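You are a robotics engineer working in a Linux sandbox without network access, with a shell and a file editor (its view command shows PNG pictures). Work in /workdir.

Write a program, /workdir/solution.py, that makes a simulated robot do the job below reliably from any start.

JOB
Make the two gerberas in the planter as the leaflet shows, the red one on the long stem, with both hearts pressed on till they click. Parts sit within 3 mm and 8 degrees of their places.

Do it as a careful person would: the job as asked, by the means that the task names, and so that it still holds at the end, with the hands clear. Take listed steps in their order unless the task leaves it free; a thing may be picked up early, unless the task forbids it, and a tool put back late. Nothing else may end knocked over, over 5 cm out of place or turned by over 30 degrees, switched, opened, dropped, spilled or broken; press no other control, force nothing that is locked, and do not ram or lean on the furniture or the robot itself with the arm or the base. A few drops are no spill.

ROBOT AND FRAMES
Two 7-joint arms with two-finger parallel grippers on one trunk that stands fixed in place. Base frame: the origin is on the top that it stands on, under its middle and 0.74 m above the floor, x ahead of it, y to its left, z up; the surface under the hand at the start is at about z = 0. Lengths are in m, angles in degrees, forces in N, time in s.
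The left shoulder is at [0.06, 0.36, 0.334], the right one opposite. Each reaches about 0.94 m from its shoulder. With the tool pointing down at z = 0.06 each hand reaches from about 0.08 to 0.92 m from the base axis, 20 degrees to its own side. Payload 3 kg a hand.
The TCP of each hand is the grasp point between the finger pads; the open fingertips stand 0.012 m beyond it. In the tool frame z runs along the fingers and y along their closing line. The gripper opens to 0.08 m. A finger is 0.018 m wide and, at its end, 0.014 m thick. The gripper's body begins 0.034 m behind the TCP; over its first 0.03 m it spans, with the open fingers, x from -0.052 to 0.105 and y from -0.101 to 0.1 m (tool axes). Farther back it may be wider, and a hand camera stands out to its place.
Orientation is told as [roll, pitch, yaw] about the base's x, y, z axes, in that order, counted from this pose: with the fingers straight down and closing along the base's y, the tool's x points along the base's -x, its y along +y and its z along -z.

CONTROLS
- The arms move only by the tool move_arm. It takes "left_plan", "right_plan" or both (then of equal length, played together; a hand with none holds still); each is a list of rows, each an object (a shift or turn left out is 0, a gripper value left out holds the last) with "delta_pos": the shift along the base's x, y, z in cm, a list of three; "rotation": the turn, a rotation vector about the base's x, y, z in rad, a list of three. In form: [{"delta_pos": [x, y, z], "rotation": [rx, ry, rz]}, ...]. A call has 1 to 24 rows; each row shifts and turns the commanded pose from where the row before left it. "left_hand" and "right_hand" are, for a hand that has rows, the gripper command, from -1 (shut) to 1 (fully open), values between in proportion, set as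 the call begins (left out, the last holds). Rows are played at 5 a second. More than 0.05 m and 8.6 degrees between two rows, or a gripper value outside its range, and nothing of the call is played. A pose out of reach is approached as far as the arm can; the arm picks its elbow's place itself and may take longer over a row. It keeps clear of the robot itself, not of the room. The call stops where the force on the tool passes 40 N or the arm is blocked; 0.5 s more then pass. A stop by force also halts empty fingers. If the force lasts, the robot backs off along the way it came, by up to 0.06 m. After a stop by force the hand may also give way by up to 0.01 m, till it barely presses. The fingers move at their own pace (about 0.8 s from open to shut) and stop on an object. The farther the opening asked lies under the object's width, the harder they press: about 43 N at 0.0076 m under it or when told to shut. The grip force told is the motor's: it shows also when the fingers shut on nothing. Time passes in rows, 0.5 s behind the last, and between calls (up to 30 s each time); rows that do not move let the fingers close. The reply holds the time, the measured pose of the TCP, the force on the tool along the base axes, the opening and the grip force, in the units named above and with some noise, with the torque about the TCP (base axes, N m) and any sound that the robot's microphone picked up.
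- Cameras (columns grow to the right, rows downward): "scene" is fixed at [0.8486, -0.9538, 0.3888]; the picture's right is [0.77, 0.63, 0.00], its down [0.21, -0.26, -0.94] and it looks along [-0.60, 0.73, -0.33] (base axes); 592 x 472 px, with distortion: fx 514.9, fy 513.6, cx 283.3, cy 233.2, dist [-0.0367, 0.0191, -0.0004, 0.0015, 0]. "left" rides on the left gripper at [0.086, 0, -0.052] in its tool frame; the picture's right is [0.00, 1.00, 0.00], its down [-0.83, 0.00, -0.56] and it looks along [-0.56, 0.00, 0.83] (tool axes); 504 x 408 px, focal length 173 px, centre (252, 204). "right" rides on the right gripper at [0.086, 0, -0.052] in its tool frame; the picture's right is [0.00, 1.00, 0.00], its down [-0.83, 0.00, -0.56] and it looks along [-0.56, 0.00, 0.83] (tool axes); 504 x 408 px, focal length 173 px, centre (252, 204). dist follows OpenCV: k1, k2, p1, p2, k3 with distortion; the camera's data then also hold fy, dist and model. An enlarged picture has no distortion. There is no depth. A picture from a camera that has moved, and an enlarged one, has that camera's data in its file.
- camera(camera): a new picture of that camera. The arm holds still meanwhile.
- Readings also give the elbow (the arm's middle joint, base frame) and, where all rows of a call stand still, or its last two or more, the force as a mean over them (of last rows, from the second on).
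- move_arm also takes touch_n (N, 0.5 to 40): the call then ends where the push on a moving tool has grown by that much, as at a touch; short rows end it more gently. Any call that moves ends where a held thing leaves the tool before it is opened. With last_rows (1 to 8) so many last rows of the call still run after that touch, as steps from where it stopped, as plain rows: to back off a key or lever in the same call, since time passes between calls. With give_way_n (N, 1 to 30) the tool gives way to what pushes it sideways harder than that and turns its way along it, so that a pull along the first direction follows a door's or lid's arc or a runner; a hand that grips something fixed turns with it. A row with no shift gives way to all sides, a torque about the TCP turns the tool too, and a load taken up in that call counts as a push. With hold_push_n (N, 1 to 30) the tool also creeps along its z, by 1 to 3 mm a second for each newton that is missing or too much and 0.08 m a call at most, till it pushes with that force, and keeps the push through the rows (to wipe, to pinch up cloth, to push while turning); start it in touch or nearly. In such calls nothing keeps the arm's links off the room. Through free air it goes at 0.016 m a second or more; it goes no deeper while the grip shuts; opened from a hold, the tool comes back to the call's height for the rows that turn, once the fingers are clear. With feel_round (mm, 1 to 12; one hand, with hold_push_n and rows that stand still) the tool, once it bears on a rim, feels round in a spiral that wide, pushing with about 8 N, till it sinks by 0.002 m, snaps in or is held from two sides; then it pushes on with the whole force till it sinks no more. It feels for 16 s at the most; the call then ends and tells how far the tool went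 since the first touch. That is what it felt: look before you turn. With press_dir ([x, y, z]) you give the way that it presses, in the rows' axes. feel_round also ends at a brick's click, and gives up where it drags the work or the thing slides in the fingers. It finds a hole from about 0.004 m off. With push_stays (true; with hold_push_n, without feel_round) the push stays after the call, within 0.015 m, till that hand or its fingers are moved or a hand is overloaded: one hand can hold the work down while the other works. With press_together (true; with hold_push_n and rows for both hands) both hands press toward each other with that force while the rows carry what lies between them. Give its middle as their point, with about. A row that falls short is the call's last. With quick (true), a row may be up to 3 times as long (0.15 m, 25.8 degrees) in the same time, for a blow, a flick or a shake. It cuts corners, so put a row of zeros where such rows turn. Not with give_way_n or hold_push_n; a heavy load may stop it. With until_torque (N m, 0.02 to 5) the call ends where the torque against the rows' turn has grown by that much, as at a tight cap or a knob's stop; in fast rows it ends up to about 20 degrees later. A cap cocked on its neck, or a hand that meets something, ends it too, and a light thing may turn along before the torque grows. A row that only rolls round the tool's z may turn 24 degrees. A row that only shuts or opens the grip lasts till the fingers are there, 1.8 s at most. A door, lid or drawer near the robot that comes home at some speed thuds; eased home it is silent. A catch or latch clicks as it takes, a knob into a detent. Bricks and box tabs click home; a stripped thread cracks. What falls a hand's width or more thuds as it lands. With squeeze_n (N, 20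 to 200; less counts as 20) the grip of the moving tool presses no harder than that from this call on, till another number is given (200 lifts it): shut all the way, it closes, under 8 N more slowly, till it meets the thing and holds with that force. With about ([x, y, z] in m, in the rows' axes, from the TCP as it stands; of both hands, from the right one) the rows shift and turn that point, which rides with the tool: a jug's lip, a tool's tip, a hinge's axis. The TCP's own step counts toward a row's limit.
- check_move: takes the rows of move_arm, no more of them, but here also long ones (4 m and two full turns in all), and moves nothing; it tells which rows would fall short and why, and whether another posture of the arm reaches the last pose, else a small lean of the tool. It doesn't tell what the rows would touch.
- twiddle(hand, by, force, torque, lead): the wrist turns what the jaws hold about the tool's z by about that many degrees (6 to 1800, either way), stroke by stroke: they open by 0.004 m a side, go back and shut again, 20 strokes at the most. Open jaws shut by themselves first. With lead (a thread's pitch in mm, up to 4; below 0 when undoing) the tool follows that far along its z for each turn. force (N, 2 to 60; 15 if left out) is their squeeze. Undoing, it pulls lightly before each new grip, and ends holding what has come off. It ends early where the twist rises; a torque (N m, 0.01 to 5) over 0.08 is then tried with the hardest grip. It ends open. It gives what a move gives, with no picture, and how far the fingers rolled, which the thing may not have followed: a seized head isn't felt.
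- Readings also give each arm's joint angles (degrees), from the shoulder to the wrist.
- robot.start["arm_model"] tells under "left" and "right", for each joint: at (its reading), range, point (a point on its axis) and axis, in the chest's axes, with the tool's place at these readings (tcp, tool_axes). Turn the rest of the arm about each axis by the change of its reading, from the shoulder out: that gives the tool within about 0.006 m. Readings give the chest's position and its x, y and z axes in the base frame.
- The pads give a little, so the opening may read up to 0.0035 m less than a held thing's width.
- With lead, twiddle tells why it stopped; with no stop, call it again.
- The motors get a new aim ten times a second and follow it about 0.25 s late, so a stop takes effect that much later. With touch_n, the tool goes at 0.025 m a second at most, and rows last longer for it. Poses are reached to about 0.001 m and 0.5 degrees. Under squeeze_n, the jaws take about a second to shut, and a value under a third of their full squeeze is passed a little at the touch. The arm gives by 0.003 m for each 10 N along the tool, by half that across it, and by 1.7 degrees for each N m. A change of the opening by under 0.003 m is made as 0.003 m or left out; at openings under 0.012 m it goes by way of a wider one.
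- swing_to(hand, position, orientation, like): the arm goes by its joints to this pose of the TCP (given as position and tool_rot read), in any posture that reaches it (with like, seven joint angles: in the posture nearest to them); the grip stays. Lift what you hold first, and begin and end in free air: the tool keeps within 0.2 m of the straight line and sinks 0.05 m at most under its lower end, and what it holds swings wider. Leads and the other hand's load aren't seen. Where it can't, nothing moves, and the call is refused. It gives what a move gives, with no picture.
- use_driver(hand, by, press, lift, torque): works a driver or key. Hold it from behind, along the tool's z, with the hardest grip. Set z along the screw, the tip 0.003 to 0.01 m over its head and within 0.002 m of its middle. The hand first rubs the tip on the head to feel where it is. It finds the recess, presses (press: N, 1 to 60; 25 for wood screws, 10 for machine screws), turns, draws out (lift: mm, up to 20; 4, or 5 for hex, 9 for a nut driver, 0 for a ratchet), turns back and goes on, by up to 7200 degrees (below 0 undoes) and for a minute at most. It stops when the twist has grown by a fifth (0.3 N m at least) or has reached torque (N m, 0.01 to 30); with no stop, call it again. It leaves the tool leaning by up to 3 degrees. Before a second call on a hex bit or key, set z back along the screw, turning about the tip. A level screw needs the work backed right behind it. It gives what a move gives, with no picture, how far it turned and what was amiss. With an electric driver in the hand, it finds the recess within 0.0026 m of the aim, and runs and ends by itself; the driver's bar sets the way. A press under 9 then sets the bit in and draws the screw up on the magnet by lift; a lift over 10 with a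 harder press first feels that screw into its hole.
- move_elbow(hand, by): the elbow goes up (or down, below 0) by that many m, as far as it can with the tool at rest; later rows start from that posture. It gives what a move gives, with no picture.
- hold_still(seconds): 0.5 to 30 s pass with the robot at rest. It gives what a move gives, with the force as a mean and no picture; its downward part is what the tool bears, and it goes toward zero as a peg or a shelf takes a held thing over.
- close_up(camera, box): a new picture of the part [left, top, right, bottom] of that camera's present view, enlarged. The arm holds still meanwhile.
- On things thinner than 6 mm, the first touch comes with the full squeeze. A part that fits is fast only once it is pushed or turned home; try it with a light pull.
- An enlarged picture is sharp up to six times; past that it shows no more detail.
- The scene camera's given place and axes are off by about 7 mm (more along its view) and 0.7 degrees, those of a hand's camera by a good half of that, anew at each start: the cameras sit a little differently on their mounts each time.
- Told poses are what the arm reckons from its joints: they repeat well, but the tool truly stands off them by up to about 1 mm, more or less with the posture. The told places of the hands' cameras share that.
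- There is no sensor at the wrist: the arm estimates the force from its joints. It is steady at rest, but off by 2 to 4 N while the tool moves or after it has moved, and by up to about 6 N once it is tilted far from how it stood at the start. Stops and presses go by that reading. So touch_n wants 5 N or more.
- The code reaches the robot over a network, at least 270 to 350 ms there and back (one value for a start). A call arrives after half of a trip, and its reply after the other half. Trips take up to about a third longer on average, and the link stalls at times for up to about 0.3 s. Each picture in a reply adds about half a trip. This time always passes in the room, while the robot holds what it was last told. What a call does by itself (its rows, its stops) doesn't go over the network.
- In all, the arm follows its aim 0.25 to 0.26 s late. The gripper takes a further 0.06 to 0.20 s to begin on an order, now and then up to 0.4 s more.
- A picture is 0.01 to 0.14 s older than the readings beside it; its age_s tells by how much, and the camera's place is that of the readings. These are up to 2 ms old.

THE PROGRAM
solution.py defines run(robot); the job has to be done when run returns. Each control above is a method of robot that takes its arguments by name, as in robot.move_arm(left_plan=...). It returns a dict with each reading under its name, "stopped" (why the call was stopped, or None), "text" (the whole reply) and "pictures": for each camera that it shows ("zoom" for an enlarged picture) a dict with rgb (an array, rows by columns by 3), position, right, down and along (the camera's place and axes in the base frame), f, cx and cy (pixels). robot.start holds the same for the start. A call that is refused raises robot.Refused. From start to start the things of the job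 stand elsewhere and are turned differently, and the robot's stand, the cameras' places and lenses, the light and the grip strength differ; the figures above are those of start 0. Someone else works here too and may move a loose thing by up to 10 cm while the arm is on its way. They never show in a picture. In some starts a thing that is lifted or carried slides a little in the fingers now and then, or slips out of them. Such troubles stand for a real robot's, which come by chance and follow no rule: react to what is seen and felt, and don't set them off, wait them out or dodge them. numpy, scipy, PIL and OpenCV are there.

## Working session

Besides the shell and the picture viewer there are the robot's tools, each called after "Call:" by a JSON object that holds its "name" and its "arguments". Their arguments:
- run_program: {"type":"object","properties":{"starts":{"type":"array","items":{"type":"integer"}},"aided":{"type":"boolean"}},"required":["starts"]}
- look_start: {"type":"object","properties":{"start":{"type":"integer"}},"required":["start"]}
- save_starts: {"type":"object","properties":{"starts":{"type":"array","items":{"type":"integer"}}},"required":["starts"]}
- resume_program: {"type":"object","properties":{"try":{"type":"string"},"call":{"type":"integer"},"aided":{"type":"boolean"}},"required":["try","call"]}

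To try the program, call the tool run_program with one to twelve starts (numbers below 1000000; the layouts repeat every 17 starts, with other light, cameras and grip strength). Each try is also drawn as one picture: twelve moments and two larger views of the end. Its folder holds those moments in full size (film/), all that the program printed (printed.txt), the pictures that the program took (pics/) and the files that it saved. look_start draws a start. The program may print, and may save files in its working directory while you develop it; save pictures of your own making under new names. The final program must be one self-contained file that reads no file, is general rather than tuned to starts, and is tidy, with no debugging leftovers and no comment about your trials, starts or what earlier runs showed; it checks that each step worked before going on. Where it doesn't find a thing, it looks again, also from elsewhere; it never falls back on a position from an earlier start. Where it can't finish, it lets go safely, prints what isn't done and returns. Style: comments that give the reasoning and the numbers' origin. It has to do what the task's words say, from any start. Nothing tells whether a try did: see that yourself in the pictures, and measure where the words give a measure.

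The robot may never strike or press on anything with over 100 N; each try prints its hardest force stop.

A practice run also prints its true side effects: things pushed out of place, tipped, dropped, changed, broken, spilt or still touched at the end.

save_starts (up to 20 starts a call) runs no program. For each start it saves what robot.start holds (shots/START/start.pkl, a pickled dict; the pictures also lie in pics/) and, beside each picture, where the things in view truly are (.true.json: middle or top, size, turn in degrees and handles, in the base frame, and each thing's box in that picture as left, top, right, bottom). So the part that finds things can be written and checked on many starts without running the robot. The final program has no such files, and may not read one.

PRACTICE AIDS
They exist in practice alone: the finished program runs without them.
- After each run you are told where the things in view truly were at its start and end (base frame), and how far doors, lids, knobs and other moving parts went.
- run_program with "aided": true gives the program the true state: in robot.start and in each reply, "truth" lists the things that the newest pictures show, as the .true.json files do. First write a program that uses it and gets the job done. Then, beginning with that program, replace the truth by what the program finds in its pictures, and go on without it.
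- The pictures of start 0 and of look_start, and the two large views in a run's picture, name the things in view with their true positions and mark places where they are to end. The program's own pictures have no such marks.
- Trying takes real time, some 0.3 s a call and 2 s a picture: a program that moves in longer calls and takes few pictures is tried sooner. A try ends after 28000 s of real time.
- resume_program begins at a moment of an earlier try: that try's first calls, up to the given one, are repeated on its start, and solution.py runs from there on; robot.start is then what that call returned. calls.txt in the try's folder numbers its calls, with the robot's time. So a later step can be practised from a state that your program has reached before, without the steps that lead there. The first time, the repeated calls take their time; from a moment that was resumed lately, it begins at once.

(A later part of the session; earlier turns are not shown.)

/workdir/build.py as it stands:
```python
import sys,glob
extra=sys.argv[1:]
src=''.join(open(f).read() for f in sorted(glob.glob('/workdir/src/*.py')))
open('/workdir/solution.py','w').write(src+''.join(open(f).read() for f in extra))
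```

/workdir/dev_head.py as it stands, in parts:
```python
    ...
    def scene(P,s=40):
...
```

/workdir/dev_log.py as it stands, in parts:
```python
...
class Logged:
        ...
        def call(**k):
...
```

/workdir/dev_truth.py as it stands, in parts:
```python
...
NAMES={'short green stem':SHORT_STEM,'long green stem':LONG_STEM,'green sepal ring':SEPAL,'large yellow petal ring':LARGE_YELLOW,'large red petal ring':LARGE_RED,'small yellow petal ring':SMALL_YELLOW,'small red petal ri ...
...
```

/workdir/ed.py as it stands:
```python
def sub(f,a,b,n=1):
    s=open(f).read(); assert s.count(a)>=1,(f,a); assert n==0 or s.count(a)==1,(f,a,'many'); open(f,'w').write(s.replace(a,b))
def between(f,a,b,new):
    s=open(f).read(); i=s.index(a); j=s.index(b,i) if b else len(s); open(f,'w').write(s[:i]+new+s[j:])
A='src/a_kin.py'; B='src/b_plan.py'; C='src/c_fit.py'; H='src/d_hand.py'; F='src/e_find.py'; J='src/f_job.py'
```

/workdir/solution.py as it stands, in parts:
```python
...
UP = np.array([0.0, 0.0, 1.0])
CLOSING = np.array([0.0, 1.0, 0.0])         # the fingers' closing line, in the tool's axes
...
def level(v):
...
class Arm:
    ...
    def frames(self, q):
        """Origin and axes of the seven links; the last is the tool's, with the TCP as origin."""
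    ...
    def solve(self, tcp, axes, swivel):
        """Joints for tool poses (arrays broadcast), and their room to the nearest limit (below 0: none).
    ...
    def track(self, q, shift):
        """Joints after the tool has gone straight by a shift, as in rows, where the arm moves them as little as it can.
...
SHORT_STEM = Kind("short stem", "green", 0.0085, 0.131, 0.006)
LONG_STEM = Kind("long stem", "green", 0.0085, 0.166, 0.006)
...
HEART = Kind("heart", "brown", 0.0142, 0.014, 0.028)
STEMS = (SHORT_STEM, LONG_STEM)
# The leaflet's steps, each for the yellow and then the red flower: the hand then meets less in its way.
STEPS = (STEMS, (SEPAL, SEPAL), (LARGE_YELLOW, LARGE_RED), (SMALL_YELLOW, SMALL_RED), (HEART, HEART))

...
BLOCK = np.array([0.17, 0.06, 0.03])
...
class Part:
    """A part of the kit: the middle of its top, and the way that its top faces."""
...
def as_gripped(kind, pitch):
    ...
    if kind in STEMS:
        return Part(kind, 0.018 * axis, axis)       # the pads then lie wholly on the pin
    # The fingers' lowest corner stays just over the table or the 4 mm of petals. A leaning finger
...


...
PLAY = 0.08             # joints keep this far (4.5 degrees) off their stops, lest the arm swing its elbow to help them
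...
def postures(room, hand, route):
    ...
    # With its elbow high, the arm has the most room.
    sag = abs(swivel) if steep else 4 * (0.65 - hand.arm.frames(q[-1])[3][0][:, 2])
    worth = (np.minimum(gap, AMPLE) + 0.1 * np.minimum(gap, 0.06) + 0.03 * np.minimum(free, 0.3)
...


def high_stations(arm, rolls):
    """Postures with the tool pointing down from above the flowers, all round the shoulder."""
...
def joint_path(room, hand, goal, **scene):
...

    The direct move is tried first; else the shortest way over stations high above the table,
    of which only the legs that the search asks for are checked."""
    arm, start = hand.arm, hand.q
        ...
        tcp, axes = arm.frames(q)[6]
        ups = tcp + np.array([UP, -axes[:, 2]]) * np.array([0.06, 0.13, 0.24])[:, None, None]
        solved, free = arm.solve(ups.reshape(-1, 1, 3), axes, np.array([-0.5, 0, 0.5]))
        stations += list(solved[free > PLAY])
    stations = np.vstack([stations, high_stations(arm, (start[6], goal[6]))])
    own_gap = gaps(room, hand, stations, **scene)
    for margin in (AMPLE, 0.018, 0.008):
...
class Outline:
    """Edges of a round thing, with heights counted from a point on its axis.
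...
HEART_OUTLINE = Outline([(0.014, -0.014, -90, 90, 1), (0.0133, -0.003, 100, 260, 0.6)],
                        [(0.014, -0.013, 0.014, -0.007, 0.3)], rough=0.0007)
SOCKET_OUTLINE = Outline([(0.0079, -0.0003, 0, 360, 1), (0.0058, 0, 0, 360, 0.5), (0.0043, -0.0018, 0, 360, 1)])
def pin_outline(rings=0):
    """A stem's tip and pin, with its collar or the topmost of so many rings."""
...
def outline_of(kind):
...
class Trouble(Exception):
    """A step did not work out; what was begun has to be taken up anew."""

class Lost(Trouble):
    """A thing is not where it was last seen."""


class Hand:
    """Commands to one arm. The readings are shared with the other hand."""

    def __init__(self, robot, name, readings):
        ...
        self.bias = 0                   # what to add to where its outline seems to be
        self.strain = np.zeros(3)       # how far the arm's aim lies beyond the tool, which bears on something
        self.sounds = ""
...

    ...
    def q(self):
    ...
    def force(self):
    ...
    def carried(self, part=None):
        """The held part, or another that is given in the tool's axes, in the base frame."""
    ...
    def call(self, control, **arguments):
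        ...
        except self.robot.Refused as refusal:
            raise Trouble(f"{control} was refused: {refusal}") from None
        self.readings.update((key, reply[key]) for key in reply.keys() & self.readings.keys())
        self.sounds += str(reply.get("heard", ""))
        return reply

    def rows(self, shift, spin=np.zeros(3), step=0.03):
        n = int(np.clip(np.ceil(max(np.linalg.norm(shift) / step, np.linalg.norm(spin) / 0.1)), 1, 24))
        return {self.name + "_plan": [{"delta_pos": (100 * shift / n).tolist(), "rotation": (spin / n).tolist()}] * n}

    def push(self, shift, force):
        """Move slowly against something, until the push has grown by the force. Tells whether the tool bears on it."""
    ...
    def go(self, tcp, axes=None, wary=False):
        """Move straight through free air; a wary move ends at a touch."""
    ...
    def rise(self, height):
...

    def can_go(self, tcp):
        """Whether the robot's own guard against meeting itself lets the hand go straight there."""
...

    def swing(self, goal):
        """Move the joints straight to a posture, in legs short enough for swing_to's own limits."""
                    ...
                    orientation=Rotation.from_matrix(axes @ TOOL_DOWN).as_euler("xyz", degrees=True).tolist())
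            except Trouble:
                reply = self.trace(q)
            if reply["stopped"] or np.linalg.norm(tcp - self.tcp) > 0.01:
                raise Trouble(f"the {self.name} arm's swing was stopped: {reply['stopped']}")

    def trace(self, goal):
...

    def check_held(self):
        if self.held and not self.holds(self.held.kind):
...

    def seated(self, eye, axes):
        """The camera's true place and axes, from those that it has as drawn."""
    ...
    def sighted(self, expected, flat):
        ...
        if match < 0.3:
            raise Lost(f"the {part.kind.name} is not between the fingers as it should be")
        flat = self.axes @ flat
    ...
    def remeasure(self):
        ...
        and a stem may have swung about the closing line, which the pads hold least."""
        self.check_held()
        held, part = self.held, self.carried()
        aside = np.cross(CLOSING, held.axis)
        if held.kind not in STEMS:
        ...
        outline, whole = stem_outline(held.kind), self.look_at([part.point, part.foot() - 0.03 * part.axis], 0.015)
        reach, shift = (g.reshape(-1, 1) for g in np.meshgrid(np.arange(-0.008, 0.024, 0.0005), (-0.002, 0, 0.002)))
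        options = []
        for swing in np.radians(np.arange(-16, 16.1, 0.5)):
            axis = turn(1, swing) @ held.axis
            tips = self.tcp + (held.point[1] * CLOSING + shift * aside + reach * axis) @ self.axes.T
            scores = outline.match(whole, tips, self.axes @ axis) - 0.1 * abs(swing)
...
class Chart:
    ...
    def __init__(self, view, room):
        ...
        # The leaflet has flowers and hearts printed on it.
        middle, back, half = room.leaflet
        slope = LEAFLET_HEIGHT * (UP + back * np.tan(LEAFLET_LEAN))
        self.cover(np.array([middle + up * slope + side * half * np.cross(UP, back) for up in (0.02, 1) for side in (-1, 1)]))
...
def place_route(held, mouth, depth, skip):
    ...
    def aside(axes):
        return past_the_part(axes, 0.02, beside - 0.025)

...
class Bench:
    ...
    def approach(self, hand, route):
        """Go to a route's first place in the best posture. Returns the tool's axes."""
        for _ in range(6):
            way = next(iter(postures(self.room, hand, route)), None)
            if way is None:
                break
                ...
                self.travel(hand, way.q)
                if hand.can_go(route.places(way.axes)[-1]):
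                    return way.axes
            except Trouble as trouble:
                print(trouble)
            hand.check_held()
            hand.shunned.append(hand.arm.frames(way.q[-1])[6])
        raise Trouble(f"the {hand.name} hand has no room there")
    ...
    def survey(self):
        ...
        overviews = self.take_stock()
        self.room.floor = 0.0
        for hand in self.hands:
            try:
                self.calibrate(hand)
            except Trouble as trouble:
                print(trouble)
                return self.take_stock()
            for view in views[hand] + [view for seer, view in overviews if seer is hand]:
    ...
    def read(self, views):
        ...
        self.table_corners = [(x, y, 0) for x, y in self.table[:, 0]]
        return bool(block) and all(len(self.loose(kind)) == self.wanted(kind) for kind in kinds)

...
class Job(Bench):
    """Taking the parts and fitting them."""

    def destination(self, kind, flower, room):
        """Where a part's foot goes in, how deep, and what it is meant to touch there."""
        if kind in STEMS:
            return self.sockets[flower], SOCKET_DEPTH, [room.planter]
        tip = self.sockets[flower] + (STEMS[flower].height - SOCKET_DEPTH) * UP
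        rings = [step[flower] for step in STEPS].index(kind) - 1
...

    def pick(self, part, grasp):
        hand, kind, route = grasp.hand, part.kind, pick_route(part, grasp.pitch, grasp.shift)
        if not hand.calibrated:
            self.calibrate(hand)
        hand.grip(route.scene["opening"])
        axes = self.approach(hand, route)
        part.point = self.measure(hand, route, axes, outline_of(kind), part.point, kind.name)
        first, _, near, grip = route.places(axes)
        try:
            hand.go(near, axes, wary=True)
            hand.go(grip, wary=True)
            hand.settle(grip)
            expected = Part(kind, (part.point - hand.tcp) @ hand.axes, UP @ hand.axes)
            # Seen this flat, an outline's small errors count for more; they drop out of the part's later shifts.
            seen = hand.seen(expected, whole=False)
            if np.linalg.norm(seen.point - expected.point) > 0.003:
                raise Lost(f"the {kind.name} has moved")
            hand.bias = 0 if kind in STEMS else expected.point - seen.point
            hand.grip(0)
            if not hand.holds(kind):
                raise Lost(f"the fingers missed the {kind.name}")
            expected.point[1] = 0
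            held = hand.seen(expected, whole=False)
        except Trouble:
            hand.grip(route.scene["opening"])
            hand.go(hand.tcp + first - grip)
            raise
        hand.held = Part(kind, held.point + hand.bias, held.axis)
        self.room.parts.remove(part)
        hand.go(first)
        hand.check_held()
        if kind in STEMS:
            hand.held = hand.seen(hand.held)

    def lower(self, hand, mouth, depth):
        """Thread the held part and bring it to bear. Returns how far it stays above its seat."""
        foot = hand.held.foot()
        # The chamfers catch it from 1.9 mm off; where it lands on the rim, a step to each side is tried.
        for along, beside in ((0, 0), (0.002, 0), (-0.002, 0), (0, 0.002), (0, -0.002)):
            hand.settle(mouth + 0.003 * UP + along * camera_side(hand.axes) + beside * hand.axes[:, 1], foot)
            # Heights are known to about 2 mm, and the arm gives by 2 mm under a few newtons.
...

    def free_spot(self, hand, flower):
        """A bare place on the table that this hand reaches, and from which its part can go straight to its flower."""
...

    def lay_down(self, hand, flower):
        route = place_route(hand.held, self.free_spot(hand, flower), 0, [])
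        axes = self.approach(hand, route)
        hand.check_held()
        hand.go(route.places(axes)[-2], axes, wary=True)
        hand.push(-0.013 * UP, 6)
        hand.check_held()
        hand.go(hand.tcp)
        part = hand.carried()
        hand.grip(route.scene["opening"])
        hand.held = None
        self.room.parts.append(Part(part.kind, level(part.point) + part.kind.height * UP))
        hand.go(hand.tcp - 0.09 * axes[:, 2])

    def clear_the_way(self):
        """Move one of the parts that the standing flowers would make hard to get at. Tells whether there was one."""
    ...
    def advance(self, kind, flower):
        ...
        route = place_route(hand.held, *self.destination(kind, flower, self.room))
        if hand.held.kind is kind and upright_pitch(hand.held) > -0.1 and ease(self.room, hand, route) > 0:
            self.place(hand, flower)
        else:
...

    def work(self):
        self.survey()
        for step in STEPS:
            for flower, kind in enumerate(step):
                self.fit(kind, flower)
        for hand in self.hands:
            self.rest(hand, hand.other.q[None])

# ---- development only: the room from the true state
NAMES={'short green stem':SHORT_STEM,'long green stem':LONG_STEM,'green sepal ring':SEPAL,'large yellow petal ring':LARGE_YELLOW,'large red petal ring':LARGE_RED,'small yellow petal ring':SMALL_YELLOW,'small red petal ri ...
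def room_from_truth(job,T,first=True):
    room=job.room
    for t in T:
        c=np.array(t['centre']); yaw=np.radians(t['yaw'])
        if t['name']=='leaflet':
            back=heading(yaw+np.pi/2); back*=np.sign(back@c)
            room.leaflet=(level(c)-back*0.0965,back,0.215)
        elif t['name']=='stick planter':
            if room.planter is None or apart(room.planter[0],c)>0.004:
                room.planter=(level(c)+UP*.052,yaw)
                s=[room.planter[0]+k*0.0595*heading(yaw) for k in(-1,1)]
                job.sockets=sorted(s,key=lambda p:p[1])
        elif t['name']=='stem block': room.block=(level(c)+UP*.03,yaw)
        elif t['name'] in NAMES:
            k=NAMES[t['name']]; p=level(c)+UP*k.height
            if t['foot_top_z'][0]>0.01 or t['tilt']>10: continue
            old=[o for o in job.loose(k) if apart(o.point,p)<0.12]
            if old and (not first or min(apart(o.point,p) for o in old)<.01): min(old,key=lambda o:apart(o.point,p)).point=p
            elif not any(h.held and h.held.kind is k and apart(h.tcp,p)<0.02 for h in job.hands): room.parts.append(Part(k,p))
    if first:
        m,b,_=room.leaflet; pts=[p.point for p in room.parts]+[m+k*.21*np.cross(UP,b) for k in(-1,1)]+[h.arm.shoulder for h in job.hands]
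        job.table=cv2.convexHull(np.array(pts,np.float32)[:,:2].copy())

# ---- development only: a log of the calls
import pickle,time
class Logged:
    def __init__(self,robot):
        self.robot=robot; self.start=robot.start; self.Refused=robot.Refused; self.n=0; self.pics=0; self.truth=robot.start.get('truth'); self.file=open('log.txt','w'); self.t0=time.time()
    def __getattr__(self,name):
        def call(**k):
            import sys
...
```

```bash
cd /workdir; python3 lg.py runs/024_start3 158 166 q | cut -c1-170;  python3 lg.py runs/024_start3 189 224 q | cut -c1-190 | grep -v close_up
```

```text
159 camera right  #51  
160 right go t=271.2 [0.4554,-0.5044,0.0167] [0.1,0.0,-19.9] F[-0.7,0.5,1.5] w=0.0331 q=[-20,23,0,149,0,8,0]  {'stops so far': '1, the hardest at 40 N'}
161 right grip t=272.7 [0.4554,-0.5043,0.017] [0.1,-0.1,-20.3] F[-0.7,0.0,1.5] w=0.0173 q=[-20,23,0,149,0,8,0]  {'stops so far': '1, the hardest at 40 N'}
162 right go t=274.4 [0.4555,-0.5035,0.1169] [0.1,0.0,-20.3] F[1.2,0.9,-1.0] w=0.0173 q=[-20,4,0,153,0,23,0]  {'stops so far': '1, the hardest at 40 N'}
163 swing_to right swing<follow<travel t=277.4 [0.5141,-0.2631,0.1347] [1.0,8.3,-29.6] F[1.2,0.3,1.6] w=0.0173 q=[-26,10,36,140,0,37,40] dq=2.0  {'stops so far': '1, the 
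164 swing_to right swing<follow<travel t=279.6 [0.4517,-0.0125,0.2408] [0.1,15.5,-40.1] F[0.4,0.0,-0.5] w=0.0173 q=[-36,16,76,128,0,51,79] dq=2.9  {'stops so far': '1, th
166 right  t=282.8 [0.3567,-0.0865,0.2404] [0.1,15.5,-40.1] F[0.5,0.8,0.6] w=0.0605 q=[-86,28,122,150,-11,49,88]  {'heard': 'thud', 'stops so far': '1, the hardest at 40 
189 swing_to right swing<follow<travel t=320.7 [0.0947,-0.0086,0.257] [0.1,-4.9,-135.3] F[-1.0,0.8,0.5] w=0.018 q=[90,-27,-7,157,0,54,-141] dq=1.1  {'stops so far': '1, the hardest at 40 N'}
191 right  t=323.1 [0.108,0.1115,0.2564] [0.2,-4.9,-134.8] F[-0.3,-0.3,-0.4] w=0.0601 q=[90,-5,-7,135,3,54,-144]  {'heard': 'thud', 'stops so far': '1, the hardest at 40 N'}
192 camera right  #58  
193 camera scene  #59  
194 swing_to right swing<follow<travel t=328.8 [0.195,0.1427,0.3003] [-0.1,0.0,-141.3] F[-1.7,0.2,0.4] w=0.0601 q=[85,-3,-10,127,0,56,-144] dq=9.6  {'stops so far': '1, the hardest at 40 N'}
195 swing_to right swing<follow<travel t=331.0 [0.1386,0.1177,0.1923] [16.2,-11.8,-137.8] F[-0.1,0.1,0.6] w=0.0601 q=[51,12,32,124,-12,65,-133] dq=0.9  {'stops so far': '1, the hardest at 40
196 swing_to right swing<follow<travel t=333.2 [0.0847,0.1142,0.2082] [13.6,-18.0,-133.2] F[0.2,-0.2,0.4] w=0.0601 q=[19,27,72,122,-23,74,-124] dq=0.2  {'stops so far': '1, the hardest at 40
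197 swing_to right swing<follow<travel t=335.4 [0.1155,0.1199,0.3859] [0.1,-4.9,-134.7] F[0.5,0.8,0.0] w=0.0601 q=[-13,43,112,120,-35,84,-113] dq=0.6  {'stops so far': '1, the hardest at 40 
198 swing_to right swing<follow<travel t=338.1 [0.1137,0.1043,0.2989] [4.0,0.1,169.3] F[-1.1,1.5,0.9] w=0.0601 q=[-6,60,106,129,-54,86,-45] dq=2.6  {'stops so far': '1, the hardest at 40 N'}
199 swing_to right swing<follow<travel t=340.8 [0.0581,0.0945,0.2177] [-0.1,-0.1,115.0] F[0.7,-0.2,0.7] w=0.0601 q=[1,78,101,138,-75,88,24] dq=4.4  {'stops so far': '1, the hardest at 40 N'}
202 right go t=342.8 [0.055,0.075,0.2163] [-0.2,-0.2,115.1] F[-0.2,0.8,0.2] w=0.0601 q=[-2,79,102,141,-74,88,25]  {'right hand out of reach, approached as far as the arm can': "row 1 (row 1:
203 right go t=343.9 [0.0551,0.0751,0.2164] [-0.1,-0.1,115.1] F[-0.1,0.9,0.3] w=0.0601 q=[-2,79,102,141,-74,88,25]  {'right hand out of reach, approached as far as the arm can': "row 1 (row 
204 right grip t=344.9 [0.0551,0.0751,0.2164] [-0.1,-0.1,115.1] F[0.0,0.9,0.3] w=0.0601 q=[-2,79,102,141,-74,88,25]  {'stops so far': '1, the hardest at 40 N'}
205 right go t=346.2 [0.0549,0.075,0.2499] [-0.1,-0.2,115.1] F[0.1,2.0,-0.7] w=0.0601 q=[-1,78,106,140,-70,91,25]  {'stops so far': '1, the hardest at 40 N'}
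206 left grip t=347.9 [0.1219,0.0089,0.7673] [-0.2,0.2,-80.0] F[0.5,-1.4,1.2] w=0.0331 q=[75,-8,4,57,1,132,-1]  {'stops so far': '1, the hardest at 40 N'}
207 left grip t=379.3 [0.1219,0.0089,0.7672] [-0.2,0.2,-80.0] F[0.6,-1.3,1.3] w=0.0605 q=[75,-8,4,57,1,132,-1]  {'stops so far': '1, the hardest at 40 N'}
208 left go t=380.4 [0.1219,0.0089,0.7672] [-0.2,0.2,-80.0] F[0.6,-1.4,1.3] w=0.0605 q=[75,-8,4,57,1,132,-1]  {'stops so far': '1, the hardest at 40 N'}
209 right grip t=382.0 [0.0549,0.0751,0.2497] [-0.1,-0.1,115.1] F[0.0,1.9,-0.6] w=0.0331 q=[-1,78,106,140,-70,91,25]  {'stops so far': '1, the hardest at 40 N'}
210 swing_to right swing<follow<travel t=383.9 [0.1262,0.1191,0.1707] [1.6,9.6,71.8] F[-0.8,1.3,1.4] w=0.0331 q=[1,54,85,129,-54,70,47] dq=3.5  {'stops so far': '1, the hardest at 40 N'}
211 swing_to right swing<follow<travel t=385.5 [0.3094,0.1601,0.177] [-0.1,0.0,19.8] F[0.0,-0.9,0.7] w=0.0331 q=[4,35,64,119,-41,52,72] dq=2.9  {'stops so far': '1, the hardest at 40 N'}
212 swing_to right swing<follow<travel t=387.5 [0.2826,0.1486,0.0993] [-3.9,5.9,21.6] F[0.0,0.4,2.7] w=0.0331 q=[35,29,31,120,-20,43,58] dq=0.8  {'stops so far': '1, the hardest at 40 N'}
213 swing_to right swing<follow<travel t=389.4 [0.3093,0.16,0.1167] [-0.2,0.2,19.9] F[0.4,-0.4,-0.5] w=0.0331 q=[64,24,1,122,-1,35,45] dq=0.9  {'stops so far': '1, the hardest at 40 N'}
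215 camera right  #61  
216 right go t=391.9 [0.3095,0.1581,0.0171] [0.3,-0.2,19.9] F[0.1,-0.2,1.1] w=0.0331 q=[63,36,1,120,-1,24,45]  {'stops so far': '1, the hardest at 40 N'}
217 right grip t=393.5 [0.3099,0.1584,0.0167] [0.3,-0.3,19.9] F[0.2,-0.2,0.9] w=0.018 q=[63,36,1,120,-1,24,45]  {'stops so far': '1, the hardest at 40 N'}
218 right go t=395.1 [0.3095,0.1575,0.1168] [0.3,-0.3,19.9] F[0.3,-0.5,0.7] w=0.018 q=[63,23,2,122,-1,34,45]  {'stops so far': '1, the hardest at 40 N'}
219 swing_to right swing<follow<travel t=397.1 [0.3328,0.0332,0.2091] [0.0,0.1,-17.1] F[-0.7,0.6,1.6] w=0.018 q=[51,-1,4,140,0,41,72] dq=3.5  {'stops so far': '1, the hardest at 40 N'}
220 swing_to right swing<follow<travel t=398.9 [0.3207,-0.1083,0.2434] [0.0,-4.5,-55.0] F[0.1,0.4,0.9] w=0.018 q=[33,-26,13,158,1,47,99] dq=0.6  {'stops so far': '1, the hardest at 40 N'}
222 right  t=401.0 [0.4399,-0.0908,0.2435] [-0.1,-4.5,-54.9] F[-0.8,1.0,1.2] w=0.0601 q=[26,-7,10,141,-4,46,94]  {'heard': 'thud', 'stops so far': '1, the hardest at 40 N'}
223 camera right  #62  
224 camera scene  #63  
```

```bash
cd /workdir; cat > e1.py <<'EOF'
from ed import *
# ---- plan
sub(B,'return Part(kind, 0.018 * axis, axis)       # the pads then lie wholly on the pin','return Part(kind, 0.024 * axis, axis)       # low on the pin, with the fingertips just over the collar')
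sub(B,'''    sag = abs(swivel) if steep else''','''    sag = abs(swivel) + 0.7 * abs(q[-1, :, 4]) if steep else''')
sub(B,'''    The direct move is tried first; else the shortest way over stations high above the table,
    of which only the legs that the search asks for are checked."""''','''    The direct move is tried first; else the shortest way over stations: above both ends, high above
    the table, and with some joints moved sooner than others. Only the legs that the search asks for are checked."""''')
sub(B,'''    stations = np.vstack([stations, high_stations(arm, (start[6], goal[6]))])
''','''    uneven = start + (goal - start) * np.random.default_rng(0).random((60, 7))
    stations = np.vstack([stations, high_stations(arm, (start[6], goal[6])), uneven])
''')
sub(B,'''        ups = tcp + np.array([UP, -axes[:, 2]]) * np.array([0.06, 0.13, 0.24])[:, None, None]
        solved, free = arm.solve(ups.reshape(-1, 1, 3), axes, np.array([-0.5, 0, 0.5]))
        stations += list(solved[free > PLAY])
''','''        ups = np.array([way * height for way in (UP, -axes[:, 2]) for height in (0.06, 0.13, 0.24)])
        for solved, free in (arm.solve(tcp + ups[:, None], axes, np.array([-0.5, 0, 0.5])), arm.track(q + np.zeros((6, 1)), ups)):
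            stations += list(solved[free > PLAY])
''')
# ---- hand
sub(H,'''class Hand:
''','''class Slipped(Lost):
    """A part has dropped out of the fingers."""


class Hand:
''')
sub(H,'''        self.strain = np.zeros(3)       # how far''','''        self.askew = False              # whether it has shown not to sit there as it should
        self.strain = np.zeros(3)       # how far''')
sub(H,'''        self.sounds += str(reply.get("heard", ""))
        return reply
''','''        self.sounds += str(reply.get("heard", ""))
        if self.held and ("left the tool" in str(reply.get("stopped")) or not self.holds(self.held.kind)):
            kind, self.held, self.strain = self.held.kind, None, np.zeros(3)
            raise Slipped(f"the {kind.name} has slipped out of the fingers")
        return reply
''')
between(H,'    def can_go(','    def swing(','''    def can_go(self, *places):
        """Whether the robot's own guard against meeting itself lets the hand go straight from place to place."""
        rows = [row for shift in np.diff([self.tcp, *places], axis=0) for row in self.rows(shift)[self.name + "_plan"]]
        return not any("fall short" in key for key in self.call("check_move", **{self.name + "_plan": rows[:24]}))

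''')
between(H,'    def check_held(','    def seated(','''    def let_go(self):
        kind, self.held = self.held.kind, None
        self.grip(min(kind.width + 0.012, 0.08))

''')
sub(H,'''            except Trouble:
                reply = self.trace(q)
''','''            except Refusal:
                reply = self.trace(q)
''')
sub(H,'raise Trouble(f"{control} was refused: {refusal}") from None','raise Refusal(f"{control} was refused: {refusal}") from None')
sub(H,'''class Lost(Trouble):''','''class Refusal(Trouble):
    """The robot would not do as it was told, and nothing has moved."""


class Lost(Trouble):''')
sub(H,'''            raise Lost(f"the {part.kind.name} is not between the fingers as it should be")''','''            self.askew = True
            raise Trouble(f"the {part.kind.name} is not between the fingers as it should be")''')
sub(H,'''        self.check_held()
        held, part = self.held, self.carried()
''','''        held, part = self.held, self.carried()
''')
sub(H,'''        reach, shift = (g.reshape(-1, 1) for g in np.meshgrid(np.arange(-0.008, 0.024, 0.0005), (-0.002, 0, 0.002)))
''','''        length = held.point @ held.axis
        reach, shift = (g.reshape(-1, 1) for g in np.meshgrid(length + np.arange(-0.03, 0.005, 0.0005), (-0.002, 0, 0.002)))
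''')
sub(H,'(held.point[1] * CLOSING + shift * aside + reach * axis)','(held.point - length * held.axis + shift * aside + reach * axis)')
# ---- job
sub(J,'return past_the_part(axes, 0.02, beside - 0.025)','return past_the_part(axes, 0.03, beside - 0.025)')
sub(J,'if hand.can_go(route.places(way.axes)[-1]):','if hand.can_go(*route.places(way.axes)[1:]):')
sub(J,'''            except Trouble as trouble:
                print(trouble)
            hand.check_held()
''','''            except Slipped:
                raise
            except Trouble as trouble:
                print(trouble)
''')
between(J,'        middle, back, half = room.leaflet\n        corners = (','        return bool(block)','')
sub(J,'''        self.room.floor = 0.0
        for hand in self.hands:
''','''        self.room.floor = 0.0
        middle, back, half = self.room.leaflet
        self.table = cv2.convexHull(np.float32([place[:2] for place in (
            [part.point for part in self.room.parts] + [hand.arm.shoulder for hand in self.hands]
            + [middle + side * half * np.cross(UP, back) for side in (-1, 1)])]))
        for hand in self.hands:
''')
between(J,'    def pick(self, part, grasp):','    def free_spot(','''    def pick(self, part, grasp):
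        hand, kind, route = grasp.hand, part.kind, pick_route(part, grasp.pitch, grasp.shift)
        if not hand.calibrated:
            self.calibrate(hand)
        hand.grip(route.scene["opening"])
        axes = self.approach(hand, route)
        part.point = self.measure(hand, route, axes, outline_of(kind), part.point, kind.name)
        first, _, near, grip = route.places(axes)
        try:
            hand.go(near, axes, wary=True)
            hand.go(grip, wary=True)
            hand.settle(grip)
            expected = Part(kind, (part.point - hand.tcp) @ hand.axes, UP @ hand.axes)
            seen = hand.sighted(expected, expected.axis)
            if np.linalg.norm(seen.point - expected.point) > 0.003:
                raise Trouble(f"the {kind.name} has moved")
            # Seen this flat, an outline's small errors count for more; they drop out of the part's later shifts.
            hand.bias = 0 if kind in STEMS else expected.point - seen.point
            hand.grip(0)
            if not hand.holds(kind):
                raise Trouble(f"the fingers missed the {kind.name}")
            expected.point[1] = 0
            held = hand.sighted(expected, expected.axis)
        except Trouble as trouble:
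            hand.shun(grip, axes)
            hand.grip(route.scene["opening"])
            hand.go(hand.tcp + first - grip)
            raise Lost(str(trouble)) from None
        hand.held, hand.askew = Part(kind, held.point + hand.bias, held.axis), False
        self.room.parts.remove(part)
        self.holes[kind] = level(part.point) + BLOCK[2] * UP
        hand.go(first)
        if kind in STEMS:
            hand.remeasure()

    def lower(self, hand, mouth, depth):
        """Thread the held part and bring it to bear on its seat."""
        kind, foot = hand.held.kind, hand.held.foot()
        # The chamfers catch it from 1.9 mm off; where it lands on the rim, a step to each side is tried.
        for along, beside in ((0, 0), (0.002, 0), (-0.002, 0), (0, 0.002), (0, -0.002)):
            hand.settle(mouth + 0.003 * UP + along * camera_side(hand.axes) + beside * hand.axes[:, 1], foot)
            # Heights are known to about 2 mm, and the arm gives by 2 mm under a few newtons.
            bears = hand.push(-(0.007 + depth) * UP, 7) or hand.push(-0.003 * UP, 7)
            short = hand.carried().foot()[2] - mouth[2] + depth
            if short < depth - 0.004:
                break
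            hand.rise(0.005)
        # A heart bears 3 mm above its seat until it is pressed.
        if bears and short < (0.004 if kind is HEART else 0.003):
            return
        hand.shun(hand.tcp, hand.axes)
        hand.rise(depth - short + 0.03)
        if not bears:
            raise Lost(f"there was nothing under the {kind.name}")
        hand.askew = True
        raise Trouble(f"the {kind.name} stopped {1000 * short:.0f} mm short of its seat")

    def press_home(self, hand, mouth):
        """Press the held heart down, in steps of some 7 N, until it clicks. That takes under 20 N."""
        start = hand.force[2]
        while not hand.clicked() and hand.force[2] - start < 26 and hand.strain[2] > -0.02:
            if hand.push(level(mouth - hand.carried().foot()) - 0.004 * UP, 15) and not hand.strain.any():
                break
        hand.rise(0.0005)

    def sits(self, hand, part, flower):
        """Whether the camera shows a part as the topmost of its flower, rather than the one below it."""
        fitted = self.flowers[flower]
        tip, view = (fitted + [part])[0].point, hand.look_at(part.point, 0.035)
        outline, point = (HEART_OUTLINE, part.point) if part.kind is HEART else (pin_outline(len(fitted)), tip)
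        without = pin_outline(len(fitted) - 1).sight(view, tip, UP, 0.005)[1] if fitted else 0
        return outline.sight(view, point, UP, 0.005)[1] > max(without, 0.3)

    def place(self, hand, flower):
        kind, fitted = hand.held.kind, self.flowers[flower]
        mouth, depth, skip = self.destination(kind, flower, self.room)
        route = place_route(hand.held, mouth, depth, skip)
        axes = self.approach(hand, route)
        if kind in STEMS:
            mouth = self.sockets[flower] = self.measure(hand, route, axes, SOCKET_OUTLINE, mouth, "socket")
        else:
            mouth = fitted[0].point = self.measure(hand, route, axes, pin_outline(len(fitted) - 1), mouth, "stem's tip")
        hand.go(mouth + 0.03 * UP - axes @ hand.held.foot(), axes)
        hand.remeasure()
        if abs(upright_pitch(hand.held) - np.arcsin(hand.axes[2, 0])) > np.radians(1.5):
            raise Trouble(f"the {kind.name} has swung in the fingers")
        held, part, hand.sounds = hand.held, Part(kind, mouth + (kind.height - depth) * UP), ""
        try:
            self.lower(hand, mouth, depth)
            if kind is HEART:
                self.press_home(hand, mouth)
            # The stem has 1 degree of play in its socket and stays as it is left, so it is set upright again.
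            hand.go(hand.tcp + level(mouth - hand.carried().foot()))
        except Slipped as slip:
            print(slip)         # it may have dropped on to its seat
        hand.let_go(route.scene["opening"])
        hand.go(part.point - axes @ held.point + 0.09 * UP)
        if not self.sits(hand, part, flower):
            raise Slipped(f"the {kind.name} is not on its seat")
        fitted.append(part)
        self.room.parts.append(part)
        if kind is HEART and not hand.clicked():
            hand.go(part.point - axes @ held.point + 0.003 * UP, wary=True)
            hand.grip(0)
            hand.held = held if hand.holds(kind) else None
            if hand.held:
                self.press_home(hand, mouth)
            hand.let_go(route.scene["opening"])
            hand.rise(0.09)
            if not hand.clicked():
                self.undone.append(f"no click was heard from the {COLOURS[flower]} flower's heart")

''')
between(H,'    def let_go(','    def seated(','''    def let_go(self, opening):
        self.held = None
        self.grip(opening)

    def clicked(self):
        return "snap" in self.sounds or "click" in self.sounds

    def shun(self, tcp, axes):
        self.shunned.append((tcp, axes))

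''')
sub(J,'hand.shunned.append(hand.arm.frames(way.q[-1])[6])','hand.shun(*hand.arm.frames(way.q[-1])[6])',0)
between(J,'    def lay_down(','    def clear_the_way(','''    def lay_down(self, hand, flower):
        """Put a stem back in its hole in the block, and another part on a free spot of the table."""
        kind = hand.held.kind
        spot = self.holes[kind] if kind in STEMS else self.free_spot(hand, flower)
        route = place_route(hand.held, spot, spot[2], [self.room.block] if kind in STEMS else [])
        axes = self.approach(hand, route)
        hand.go(route.places(axes)[-2], axes, wary=True)
        hand.push(-(spot[2] + 0.013) * UP, 6)
        hand.go(hand.tcp)
        self.room.parts.append(Part(kind, level(hand.carried().point) + kind.height * UP))
        hand.let_go(route.scene["opening"])
        hand.go(hand.tcp + 0.09 * (UP if kind in STEMS else -axes[:, 2]))

''')
sub(J,'''        if hand.held.kind is kind and upright_pitch(hand.held) > -0.1 and ease(self.room, hand, route) > 0:
''','''        fit_to_place = kind in STEMS or (not hand.askew and upright_pitch(hand.held) > -0.1)
        if hand.held.kind is kind and fit_to_place and ease(self.room, hand, route) > 0:
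''')
sub(J,'        for _ in range(6):\n            try:\n                if lost:','        for _ in range(12):\n            try:\n                if lost:')
between(J,'    def work(self):',None,'''    def work(self):
        self.survey()
        for step in STEPS:
            for flower, kind in enumerate(step):
                self.fit(kind, flower)

    def leave(self):
        """Put down what is still held, and raise both arms clear of the work."""
        for hand in sorted(self.hands, key=lambda hand: not hand.held):
            try:
                if hand.held:
                    hand.shunned = []
                    self.lay_down(hand, 0)
            except Trouble as trouble:
                print(trouble)
            try:
                if hand.held:
                    # With no better place, it is let go straight below, where it first touches.
                    hand.push(-hand.carried().foot()[2] * UP, 6)
                    hand.go(hand.tcp)
                    hand.let_go(0.05)
                    hand.rise(0.06)
                if self.room.leaflet:
                    self.rest(hand, hand.other.q[None])
            except Trouble as trouble:
                print(trouble)

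    def report(self):
        missing = [f"the {COLOURS[flower]} flower lacks its " + ", ".join(step[flower].name for step in STEPS[len(parts):])
                   for flower, parts in enumerate(self.flowers) if len(parts) < len(STEPS)]
        print("Not done: " + "; ".join(missing + self.undone) if missing + self.undone else "Both gerberas are made.")


def run(robot):
    job = Job(robot)
    try:
        job.work()
    except Trouble as trouble:
        print(trouble)
    finally:
        job.leave()
        job.report()
''')
sub(J,'''    """Taking the parts and fitting them."""
''','''    """Taking the parts and fitting them."""

    def __init__(self, robot):
        super().__init__(robot)
        self.holes = {}             # where each stem stood in the block
        self.undone = []
''')
sub(B,'''STEMS = (SHORT_STEM, LONG_STEM)
''','''STEMS = (SHORT_STEM, LONG_STEM)
COLOURS = ("yellow", "red")
''')
sub(J,'''        self.holes[kind] = level(part.point) + BLOCK[2] * UP
        hand.go(first)
        if kind in STEMS:
            hand.remeasure()
''','''        hand.go(first)
        if kind in STEMS:
            self.holes[kind] = level(part.point) + BLOCK[2] * UP
            hand.remeasure()
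''')
EOF
python3 e1.py && grep -n "check_held" src/*.py
cat > dev_run.py <<'EOF'

import sys
def note(*a): print(*a,file=LOG[0].file,flush=True)
LOG=[]
_print=print
def print(*a,**k):
    _print(*a,**k)
    if 'file' not in k: _print('>>>',*a,file=LOG[0].file,flush=True)
_sight=Outline.sight
def sight(self,view,point,axis,reach):
    ray,m=_sight(self,view,point,axis,reach); d=point-view.eye; off=ray*(d@axis/(ray@axis))-d; who=sys._getframe(1).f_code.co_name
    LOG[0].cases.append(dict(pic=LOG[0].pics,eye=view.eye,axes=view.axes,f=view.f,middle=view.middle,point=point,axis=axis,reach=reach,who=who,match=m,outline=(self.arcs,self.sides,self.rough,self.leaning)))
    note('   sight %.2f'%m,(off*1000).round(1),who); return ray,m
Outline.sight=sight
def odd():
    for t in LOG[0].truth or []:
        if t['name'] in NAMES and t['tilt']>3: note('>>> odd',t['name'],t['centre'],'yaw',t['yaw'],'tilt',t['tilt'],t['foot_top_z'])
_read=Bench.read
def read(self,views):
    r=_read(self,views); note('READ',r,[(p.kind.name[:9],*p.point[:2].round(3).tolist()) for p in self.loose()],np.round(self.room.planter[0],3) if self.room.planter else None); odd(); return r
Bench.read=read
_pick=Job.pick
def pick(self,part,g): note('PICK',part.kind.name,part.point.round(3),g.hand.name,'worth %.3f'%g.worth,g[2:]); return _pick(self,part,g)
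Job.pick=pick
_rem=Hand.remeasure
def remeasure(self):
    p,a=self.held.point.copy(),self.held.axis.copy(); _rem(self)
    note('SLIDE',((self.held.point-p)*1000).round(1),np.degrees(self.held.axis-a).round(1))
Hand.remeasure=remeasure
_lower=Job.lower
def lower(self,hand,mouth,depth):
    n=LOG[0].n; _lower(self,hand,mouth,depth); note('SHORT',hand.held.kind.name,round(1000*(hand.carried().foot()[2]-mouth[2]+depth),1),'calls',LOG[0].n-n,'off',(1000*(hand.carried().foot()-mouth)[:2]).round(1))
Job.lower=lower
_run=run
def run(robot):
    LOG.append(Logged(robot)); LOG[0].cases=[]
    try: _run(LOG[0])
    finally: pickle.dump(LOG[0].cases,open('cases.pkl','wb'))
EOF
python3 build.py dev_truth.py dev_log.py dev_run.py; python3 -m pyflakes solution.py 2>/dev/null | head; cat q1.py
```

```text
from mock import *
import sys
for s in (map(int,sys.argv[1:]) if len(sys.argv)>1 else range(17)):
    t0=time.time(); m=Mock(s); job=Job(m); T=truth(s); room_from_truth(job,T); out=[]
    for p in job.loose():
        f=int(p.kind.colour=='red' or p.kind is LONG_STEM)
        g=job.choose(job.room,p,f); g2=job.choose(job.in_bloom(),p) if p.kind not in STEMS else g
        if min(g.worth,g2.worth)<0.012 or not g.direct: out.append('%s now %.3f %s p%.2f s%.3f %s later %.3f p%.2f'%(p.kind.name,g.worth,g.hand.name,g.pitch,g.shift,'direct' if g.direct else 'FETCH',g2.worth,g2.pitch))
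    print(s,'%.0fs'%(time.time()-t0),*out,sep='\n    ')
```

```bash
cd /workdir; python3 q1.py 1 5 6 16
```

```text
1
    15s
    heart now 0.010 right p0.50 s0.000 direct later 0.013 p0.50
5
    26s
    sepal ring now 0.015 left p-0.18 s0.021 FETCH later 0.015 p-0.18
    small yellow ring now 0.017 right p-0.35 s0.000 FETCH later 0.017 p-0.35
    heart now -0.002 right p0.50 s-0.021 FETCH later -0.002 p0.50
6
    18s
    heart now 0.002 right p0.25 s-0.021 FETCH later -1.000 p0.00
16
    12s
```

Call:
{"name": "run_program", "arguments": {"starts": [103,107,108,101], "aided": false}}

```text
start 103: the program ran to its end; ended at 337 s after 236 calls; force stops 0; side effects: none; picture: runs/025_start103/film.png
truly, at the start (base frame, m): stick planter middle [0.274, -0.184, 0.026], turned 42.0 degrees; long green stem middle [0.368, -0.049, 0.083], turned 45.0 degrees; green sepal ring middle [0.059, -0.176, 0.006], turned -52.0 degrees; large red petal ring middle [0.204, -0.013, 0.006], turned -97.0 degrees; small red petal ring middle [0.525, -0.165, 0.006], turned -43.0 degrees; short green stem middle [0.438, -0.12, 0.066], turned 45.0 degrees; green sepal ring middle [0.316, -0.346, 0.006], turned 84.0 degrees; large yellow petal ring middle [0.508, -0.299, 0.006], turned 127.0 degrees; small yellow petal ring middle [0.199, 0.157, 0.006], turned -64.0 degrees; brown flower heart middle [0.09, -0.057, 0.007], turned -49.0 degrees; brown flower heart middle [0.411, -0.374, 0.007], turned -77.0 degrees; leaflet middle [0.628, -0.032, 0.133], turned -41.0 degrees; stem block middle [0.403, -0.085, 0.015], turned -45.0 degrees
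truly, at the end (base frame, m): stick planter middle [0.274, -0.184, 0.026], turned 42.0 degrees; long green stem middle [0.368, -0.049, 0.083], turned 45.0 degrees; green sepal ring middle [0.059, -0.176, 0.006], turned -52.0 degrees; large red petal ring middle [0.204, -0.013, 0.006], turned -97.0 degrees; small red petal ring middle [0.525, -0.165, 0.006], turned -43.0 degrees; short green stem middle [0.403, -0.105, 0.037], turned -110.0 degrees; green sepal ring middle [0.316, -0.346, 0.006], turned 84.0 degrees; large yellow petal ring middle [0.508, -0.299, 0.006], turned 127.0 degrees; small yellow petal ring middle [0.199, 0.157, 0.006], turned -64.0 degrees; brown flower heart middle [0.09, -0.057, 0.007], turned -49.0 degrees; brown flower heart middle [0.411, -0.374, 0.007], turned -77.0 degrees
the short stem has swung in the fingers
the short stem has swung in the fingers
the short stem has swung in the fingers
the short stem has swung in the fingers
the short stem has swung in the fingers
the short stem has swung in the fingers
the short stem stopped 24 mm short of its seat
the short stem has swung in the fingers
the short stem stopped 15 mm short of its seat
the short stem stopped 14 mm short of its seat
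the short stem stopped 15 mm short of its seat
the short stem stopped 15 mm short of its seat
the short stem could not be fitted
Not done: the yellow flower lacks its short stem, sepal ring, large yellow ring, small yellow ring, heart; the red flower lacks its long stem, sepal ring, large red ring, small red ring, heart

start 107: the program ran to its end; ended at 410 s after 316 calls; force stops 0; side effects: none; picture: runs/025_start107/film.png
truly, at the start (base frame, m): stick planter middle [0.238, -0.271, 0.026], turned 91.0 degrees; long green stem middle [0.349, -0.09, 0.083], turned 23.0 degrees; green sepal ring middle [0.063, -0.226, 0.006], turned -173.0 degrees; large red petal ring middle [0.225, -0.024, 0.006], turned 129.0 degrees; small red petal ring middle [0.489, -0.402, 0.006], turned -55.0 degrees; short green stem middle [0.388, -0.182, 0.066], turned 23.0 degrees; green sepal ring middle [0.344, -0.386, 0.006], turned 138.0 degrees; large yellow petal ring middle [0.61, -0.256, 0.006], turned -123.0 degrees; small yellow petal ring middle [0.29, 0.22, 0.006], turned -169.0 degrees; brown flower heart middle [0.085, 0.016, 0.007], turned -164.0 degrees; brown flower heart middle [0.477, -0.206, 0.007], turned 111.0 degrees; leaflet middle [0.596, 0.008, 0.133], turned -45.0 degrees; stem block middle [0.368, -0.136, 0.015], turned -67.0 degrees
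truly, at the end (base frame, m): stick planter middle [0.239, -0.271, 0.026], turned 91.0 degrees; long green stem middle [0.376, -0.139, 0.037], turned 31.0 degrees; green sepal ring middle [0.063, -0.226, 0.006], turned -173.0 degrees; large red petal ring middle [0.225, -0.024, 0.006], turned 129.0 degrees; small red petal ring middle [0.489, -0.402, 0.006], turned -55.0 degrees; short green stem middle [0.24, -0.329, 0.086], turned -7.0 degrees; green sepal ring middle [0.344, -0.386, 0.006], turned 138.0 degrees; large yellow petal ring middle [0.61, -0.256, 0.006], turned -123.0 degrees; small yellow petal ring middle [0.29, 0.22, 0.006], turned -169.0 degrees; brown flower heart middle [0.085, 0.016, 0.007], turned -164.0 degrees; brown flower heart middle [0.477, -0.206, 0.007], turned 111.0 degrees
the long stem has swung in the fingers
the long stem has swung in the fingers
the long stem has swung in the fingers
the long stem has swung in the fingers
the long stem has swung in the fingers
the long stem has swung in the fingers
the long stem stopped 23 mm short of its seat
the socket is not where it was
the socket is not where it was
the socket is not where it was
the socket is not where it was
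the socket is not where it was
the long stem could not be fitted
Not done: the yellow flower lacks its sepal ring, large yellow ring, small yellow ring, heart; the red flower lacks its long stem, sepal ring, large red ring, small red ring, heart

start 108: the program ran to its end; ended at 749 s after 445 calls; force stops 0; side effects: none; picture: runs/025_start108/film.png
truly, at the start (base frame, m): stick planter middle [0.178, 0.099, 0.026], turned -9.0 degrees; long green stem middle [0.379, 0.311, 0.083], turned 17.0 degrees; green sepal ring middle [0.431, 0.079, 0.006], turned 108.0 degrees; large red petal ring middle [0.344, 0.482, 0.006], turned 13.0 degrees; small red petal ring middle [0.353, -0.175, 0.006], turned -68.0 degrees; short green stem middle [0.408, 0.215, 0.066], turned 17.0 degrees; green sepal ring middle [0.245, -0.044, 0.006], turned -161.0 degrees; large yellow petal ring middle [0.405, -0.017, 0.006], turned -175.0 degrees; small yellow petal ring middle [0.272, 0.214, 0.006], turned 127.0 degrees; brown flower heart middle [0.119, 0.228, 0.007], turned -49.0 degrees; brown flower heart middle [0.199, -0.25, 0.007], turned 85.0 degrees; pen pot middle [0.69, -0.398, 0.049], turned -76.0 degrees; leaflet middle [0.664, 0.119, 0.133], turned -91.0 degrees; stem block middle [0.393, 0.263, 0.015], turned -73.0 degrees
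truly, at the end (base frame, m): stick planter middle [0.178, 0.099, 0.026], turned -9.0 degrees; long green stem middle [0.121, 0.108, 0.103], turned -79.0 degrees; green sepal ring middle [0.237, 0.091, 0.116], turned 155.0 degrees; large red petal ring middle [0.344, 0.482, 0.006], turned 13.0 degrees; small red petal ring middle [0.353, -0.175, 0.006], turned -68.0 degrees; short green stem middle [0.236, 0.091, 0.086], turned 16.0 degrees; green sepal ring middle [0.209, -0.05, 0.006], turned 19.0 degrees; large yellow petal ring middle [0.405, -0.017, 0.006], turned -175.0 degrees; small yellow petal ring middle [0.272, 0.214, 0.006], turned 127.0 degrees; brown flower heart middle [0.244, 0.324, 0.007], turned 34.0 degrees; brown flower heart middle [0.199, -0.25, 0.007], turned 85.0 degrees
the right hand has no room there
the right hand has no room there
the sepal ring has slipped out of the fingers
the sepal ring stopped 9 mm short of its seat
the sepal ring stopped 10 mm short of its seat
the sepal ring stopped 10 mm short of its seat
the sepal ring stopped 10 mm short of its seat
the sepal ring stopped 10 mm short of its seat
the sepal ring stopped 10 mm short of its seat
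the sepal ring could not be fitted
Not done: the yellow flower lacks its sepal ring, large yellow ring, small yellow ring, heart; the red flower lacks its sepal ring, large red ring, small red ring, heart

start 101: the program ran to its end; ended at 345 s after 241 calls; force stops 0; side effects: none; picture: runs/025_start101/film.png
truly, at the start (base frame, m): stick planter middle [0.281, 0.282, 0.026], turned 141.0 degrees; long green stem middle [0.398, 0.118, 0.083], turned -45.0 degrees; green sepal ring middle [0.166, 0.209, 0.006], turned 74.0 degrees; large red petal ring middle [0.379, 0.356, 0.006], turned 54.0 degrees; small red petal ring middle [0.201, -0.199, 0.006], turned -91.0 degrees; short green stem middle [0.327, 0.047, 0.066], turned -45.0 degrees; green sepal ring middle [0.06, 0.149, 0.006], turned -134.0 degrees; large yellow petal ring middle [0.17, 0.037, 0.006], turned 44.0 degrees; small yellow petal ring middle [0.54, 0.311, 0.006], turned 87.0 degrees; brown flower heart middle [0.447, 0.251, 0.007], turned -11.0 degrees; brown flower heart middle [0.091, -0.064, 0.007], turned 136.0 degrees; leaflet middle [0.59, 0.002, 0.133], turned -141.0 degrees; stem block middle [0.362, 0.083, 0.015], turned -135.0 degrees
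truly, at the end (base frame, m): stick planter middle [0.281, 0.282, 0.026], turned 141.0 degrees; long green stem middle [0.397, 0.118, 0.083], turned 162.0 degrees; green sepal ring middle [0.166, 0.209, 0.006], turned 74.0 degrees; large red petal ring middle [0.379, 0.356, 0.006], turned 54.0 degrees; small red petal ring middle [0.201, -0.199, 0.006], turned -91.0 degrees; short green stem middle [0.326, 0.245, 0.086], turned -55.0 degrees; green sepal ring middle [0.06, 0.149, 0.006], turned -134.0 degrees; large yellow petal ring middle [0.17, 0.037, 0.006], turned 44.0 degrees; small yellow petal ring middle [0.54, 0.311, 0.006], turned 87.0 degrees; brown flower heart middle [0.447, 0.251, 0.007], turned -11.0 degrees; brown flower heart middle [0.091, -0.064, 0.007], turned 136.0 degrees
the long stem has swung in the fingers
the long stem has swung in the fingers
the long stem has swung in the fingers
the long stem has swung in the fingers
the long stem has swung in the fingers
the long stem has swung in the fingers
the long stem has swung in the fingers
the long stem has swung in the fingers
the long stem has swung in the fingers
the long stem has swung in the fingers
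the long stem has swung in the fingers
the long stem has swung in the fingers
the long stem could not be fitted
Not done: the yellow flower lacks its sepal ring, large yellow ring, small yellow ring, heart; the red flower lacks its long stem, sepal ring, large red ring, small red ring, heart
```

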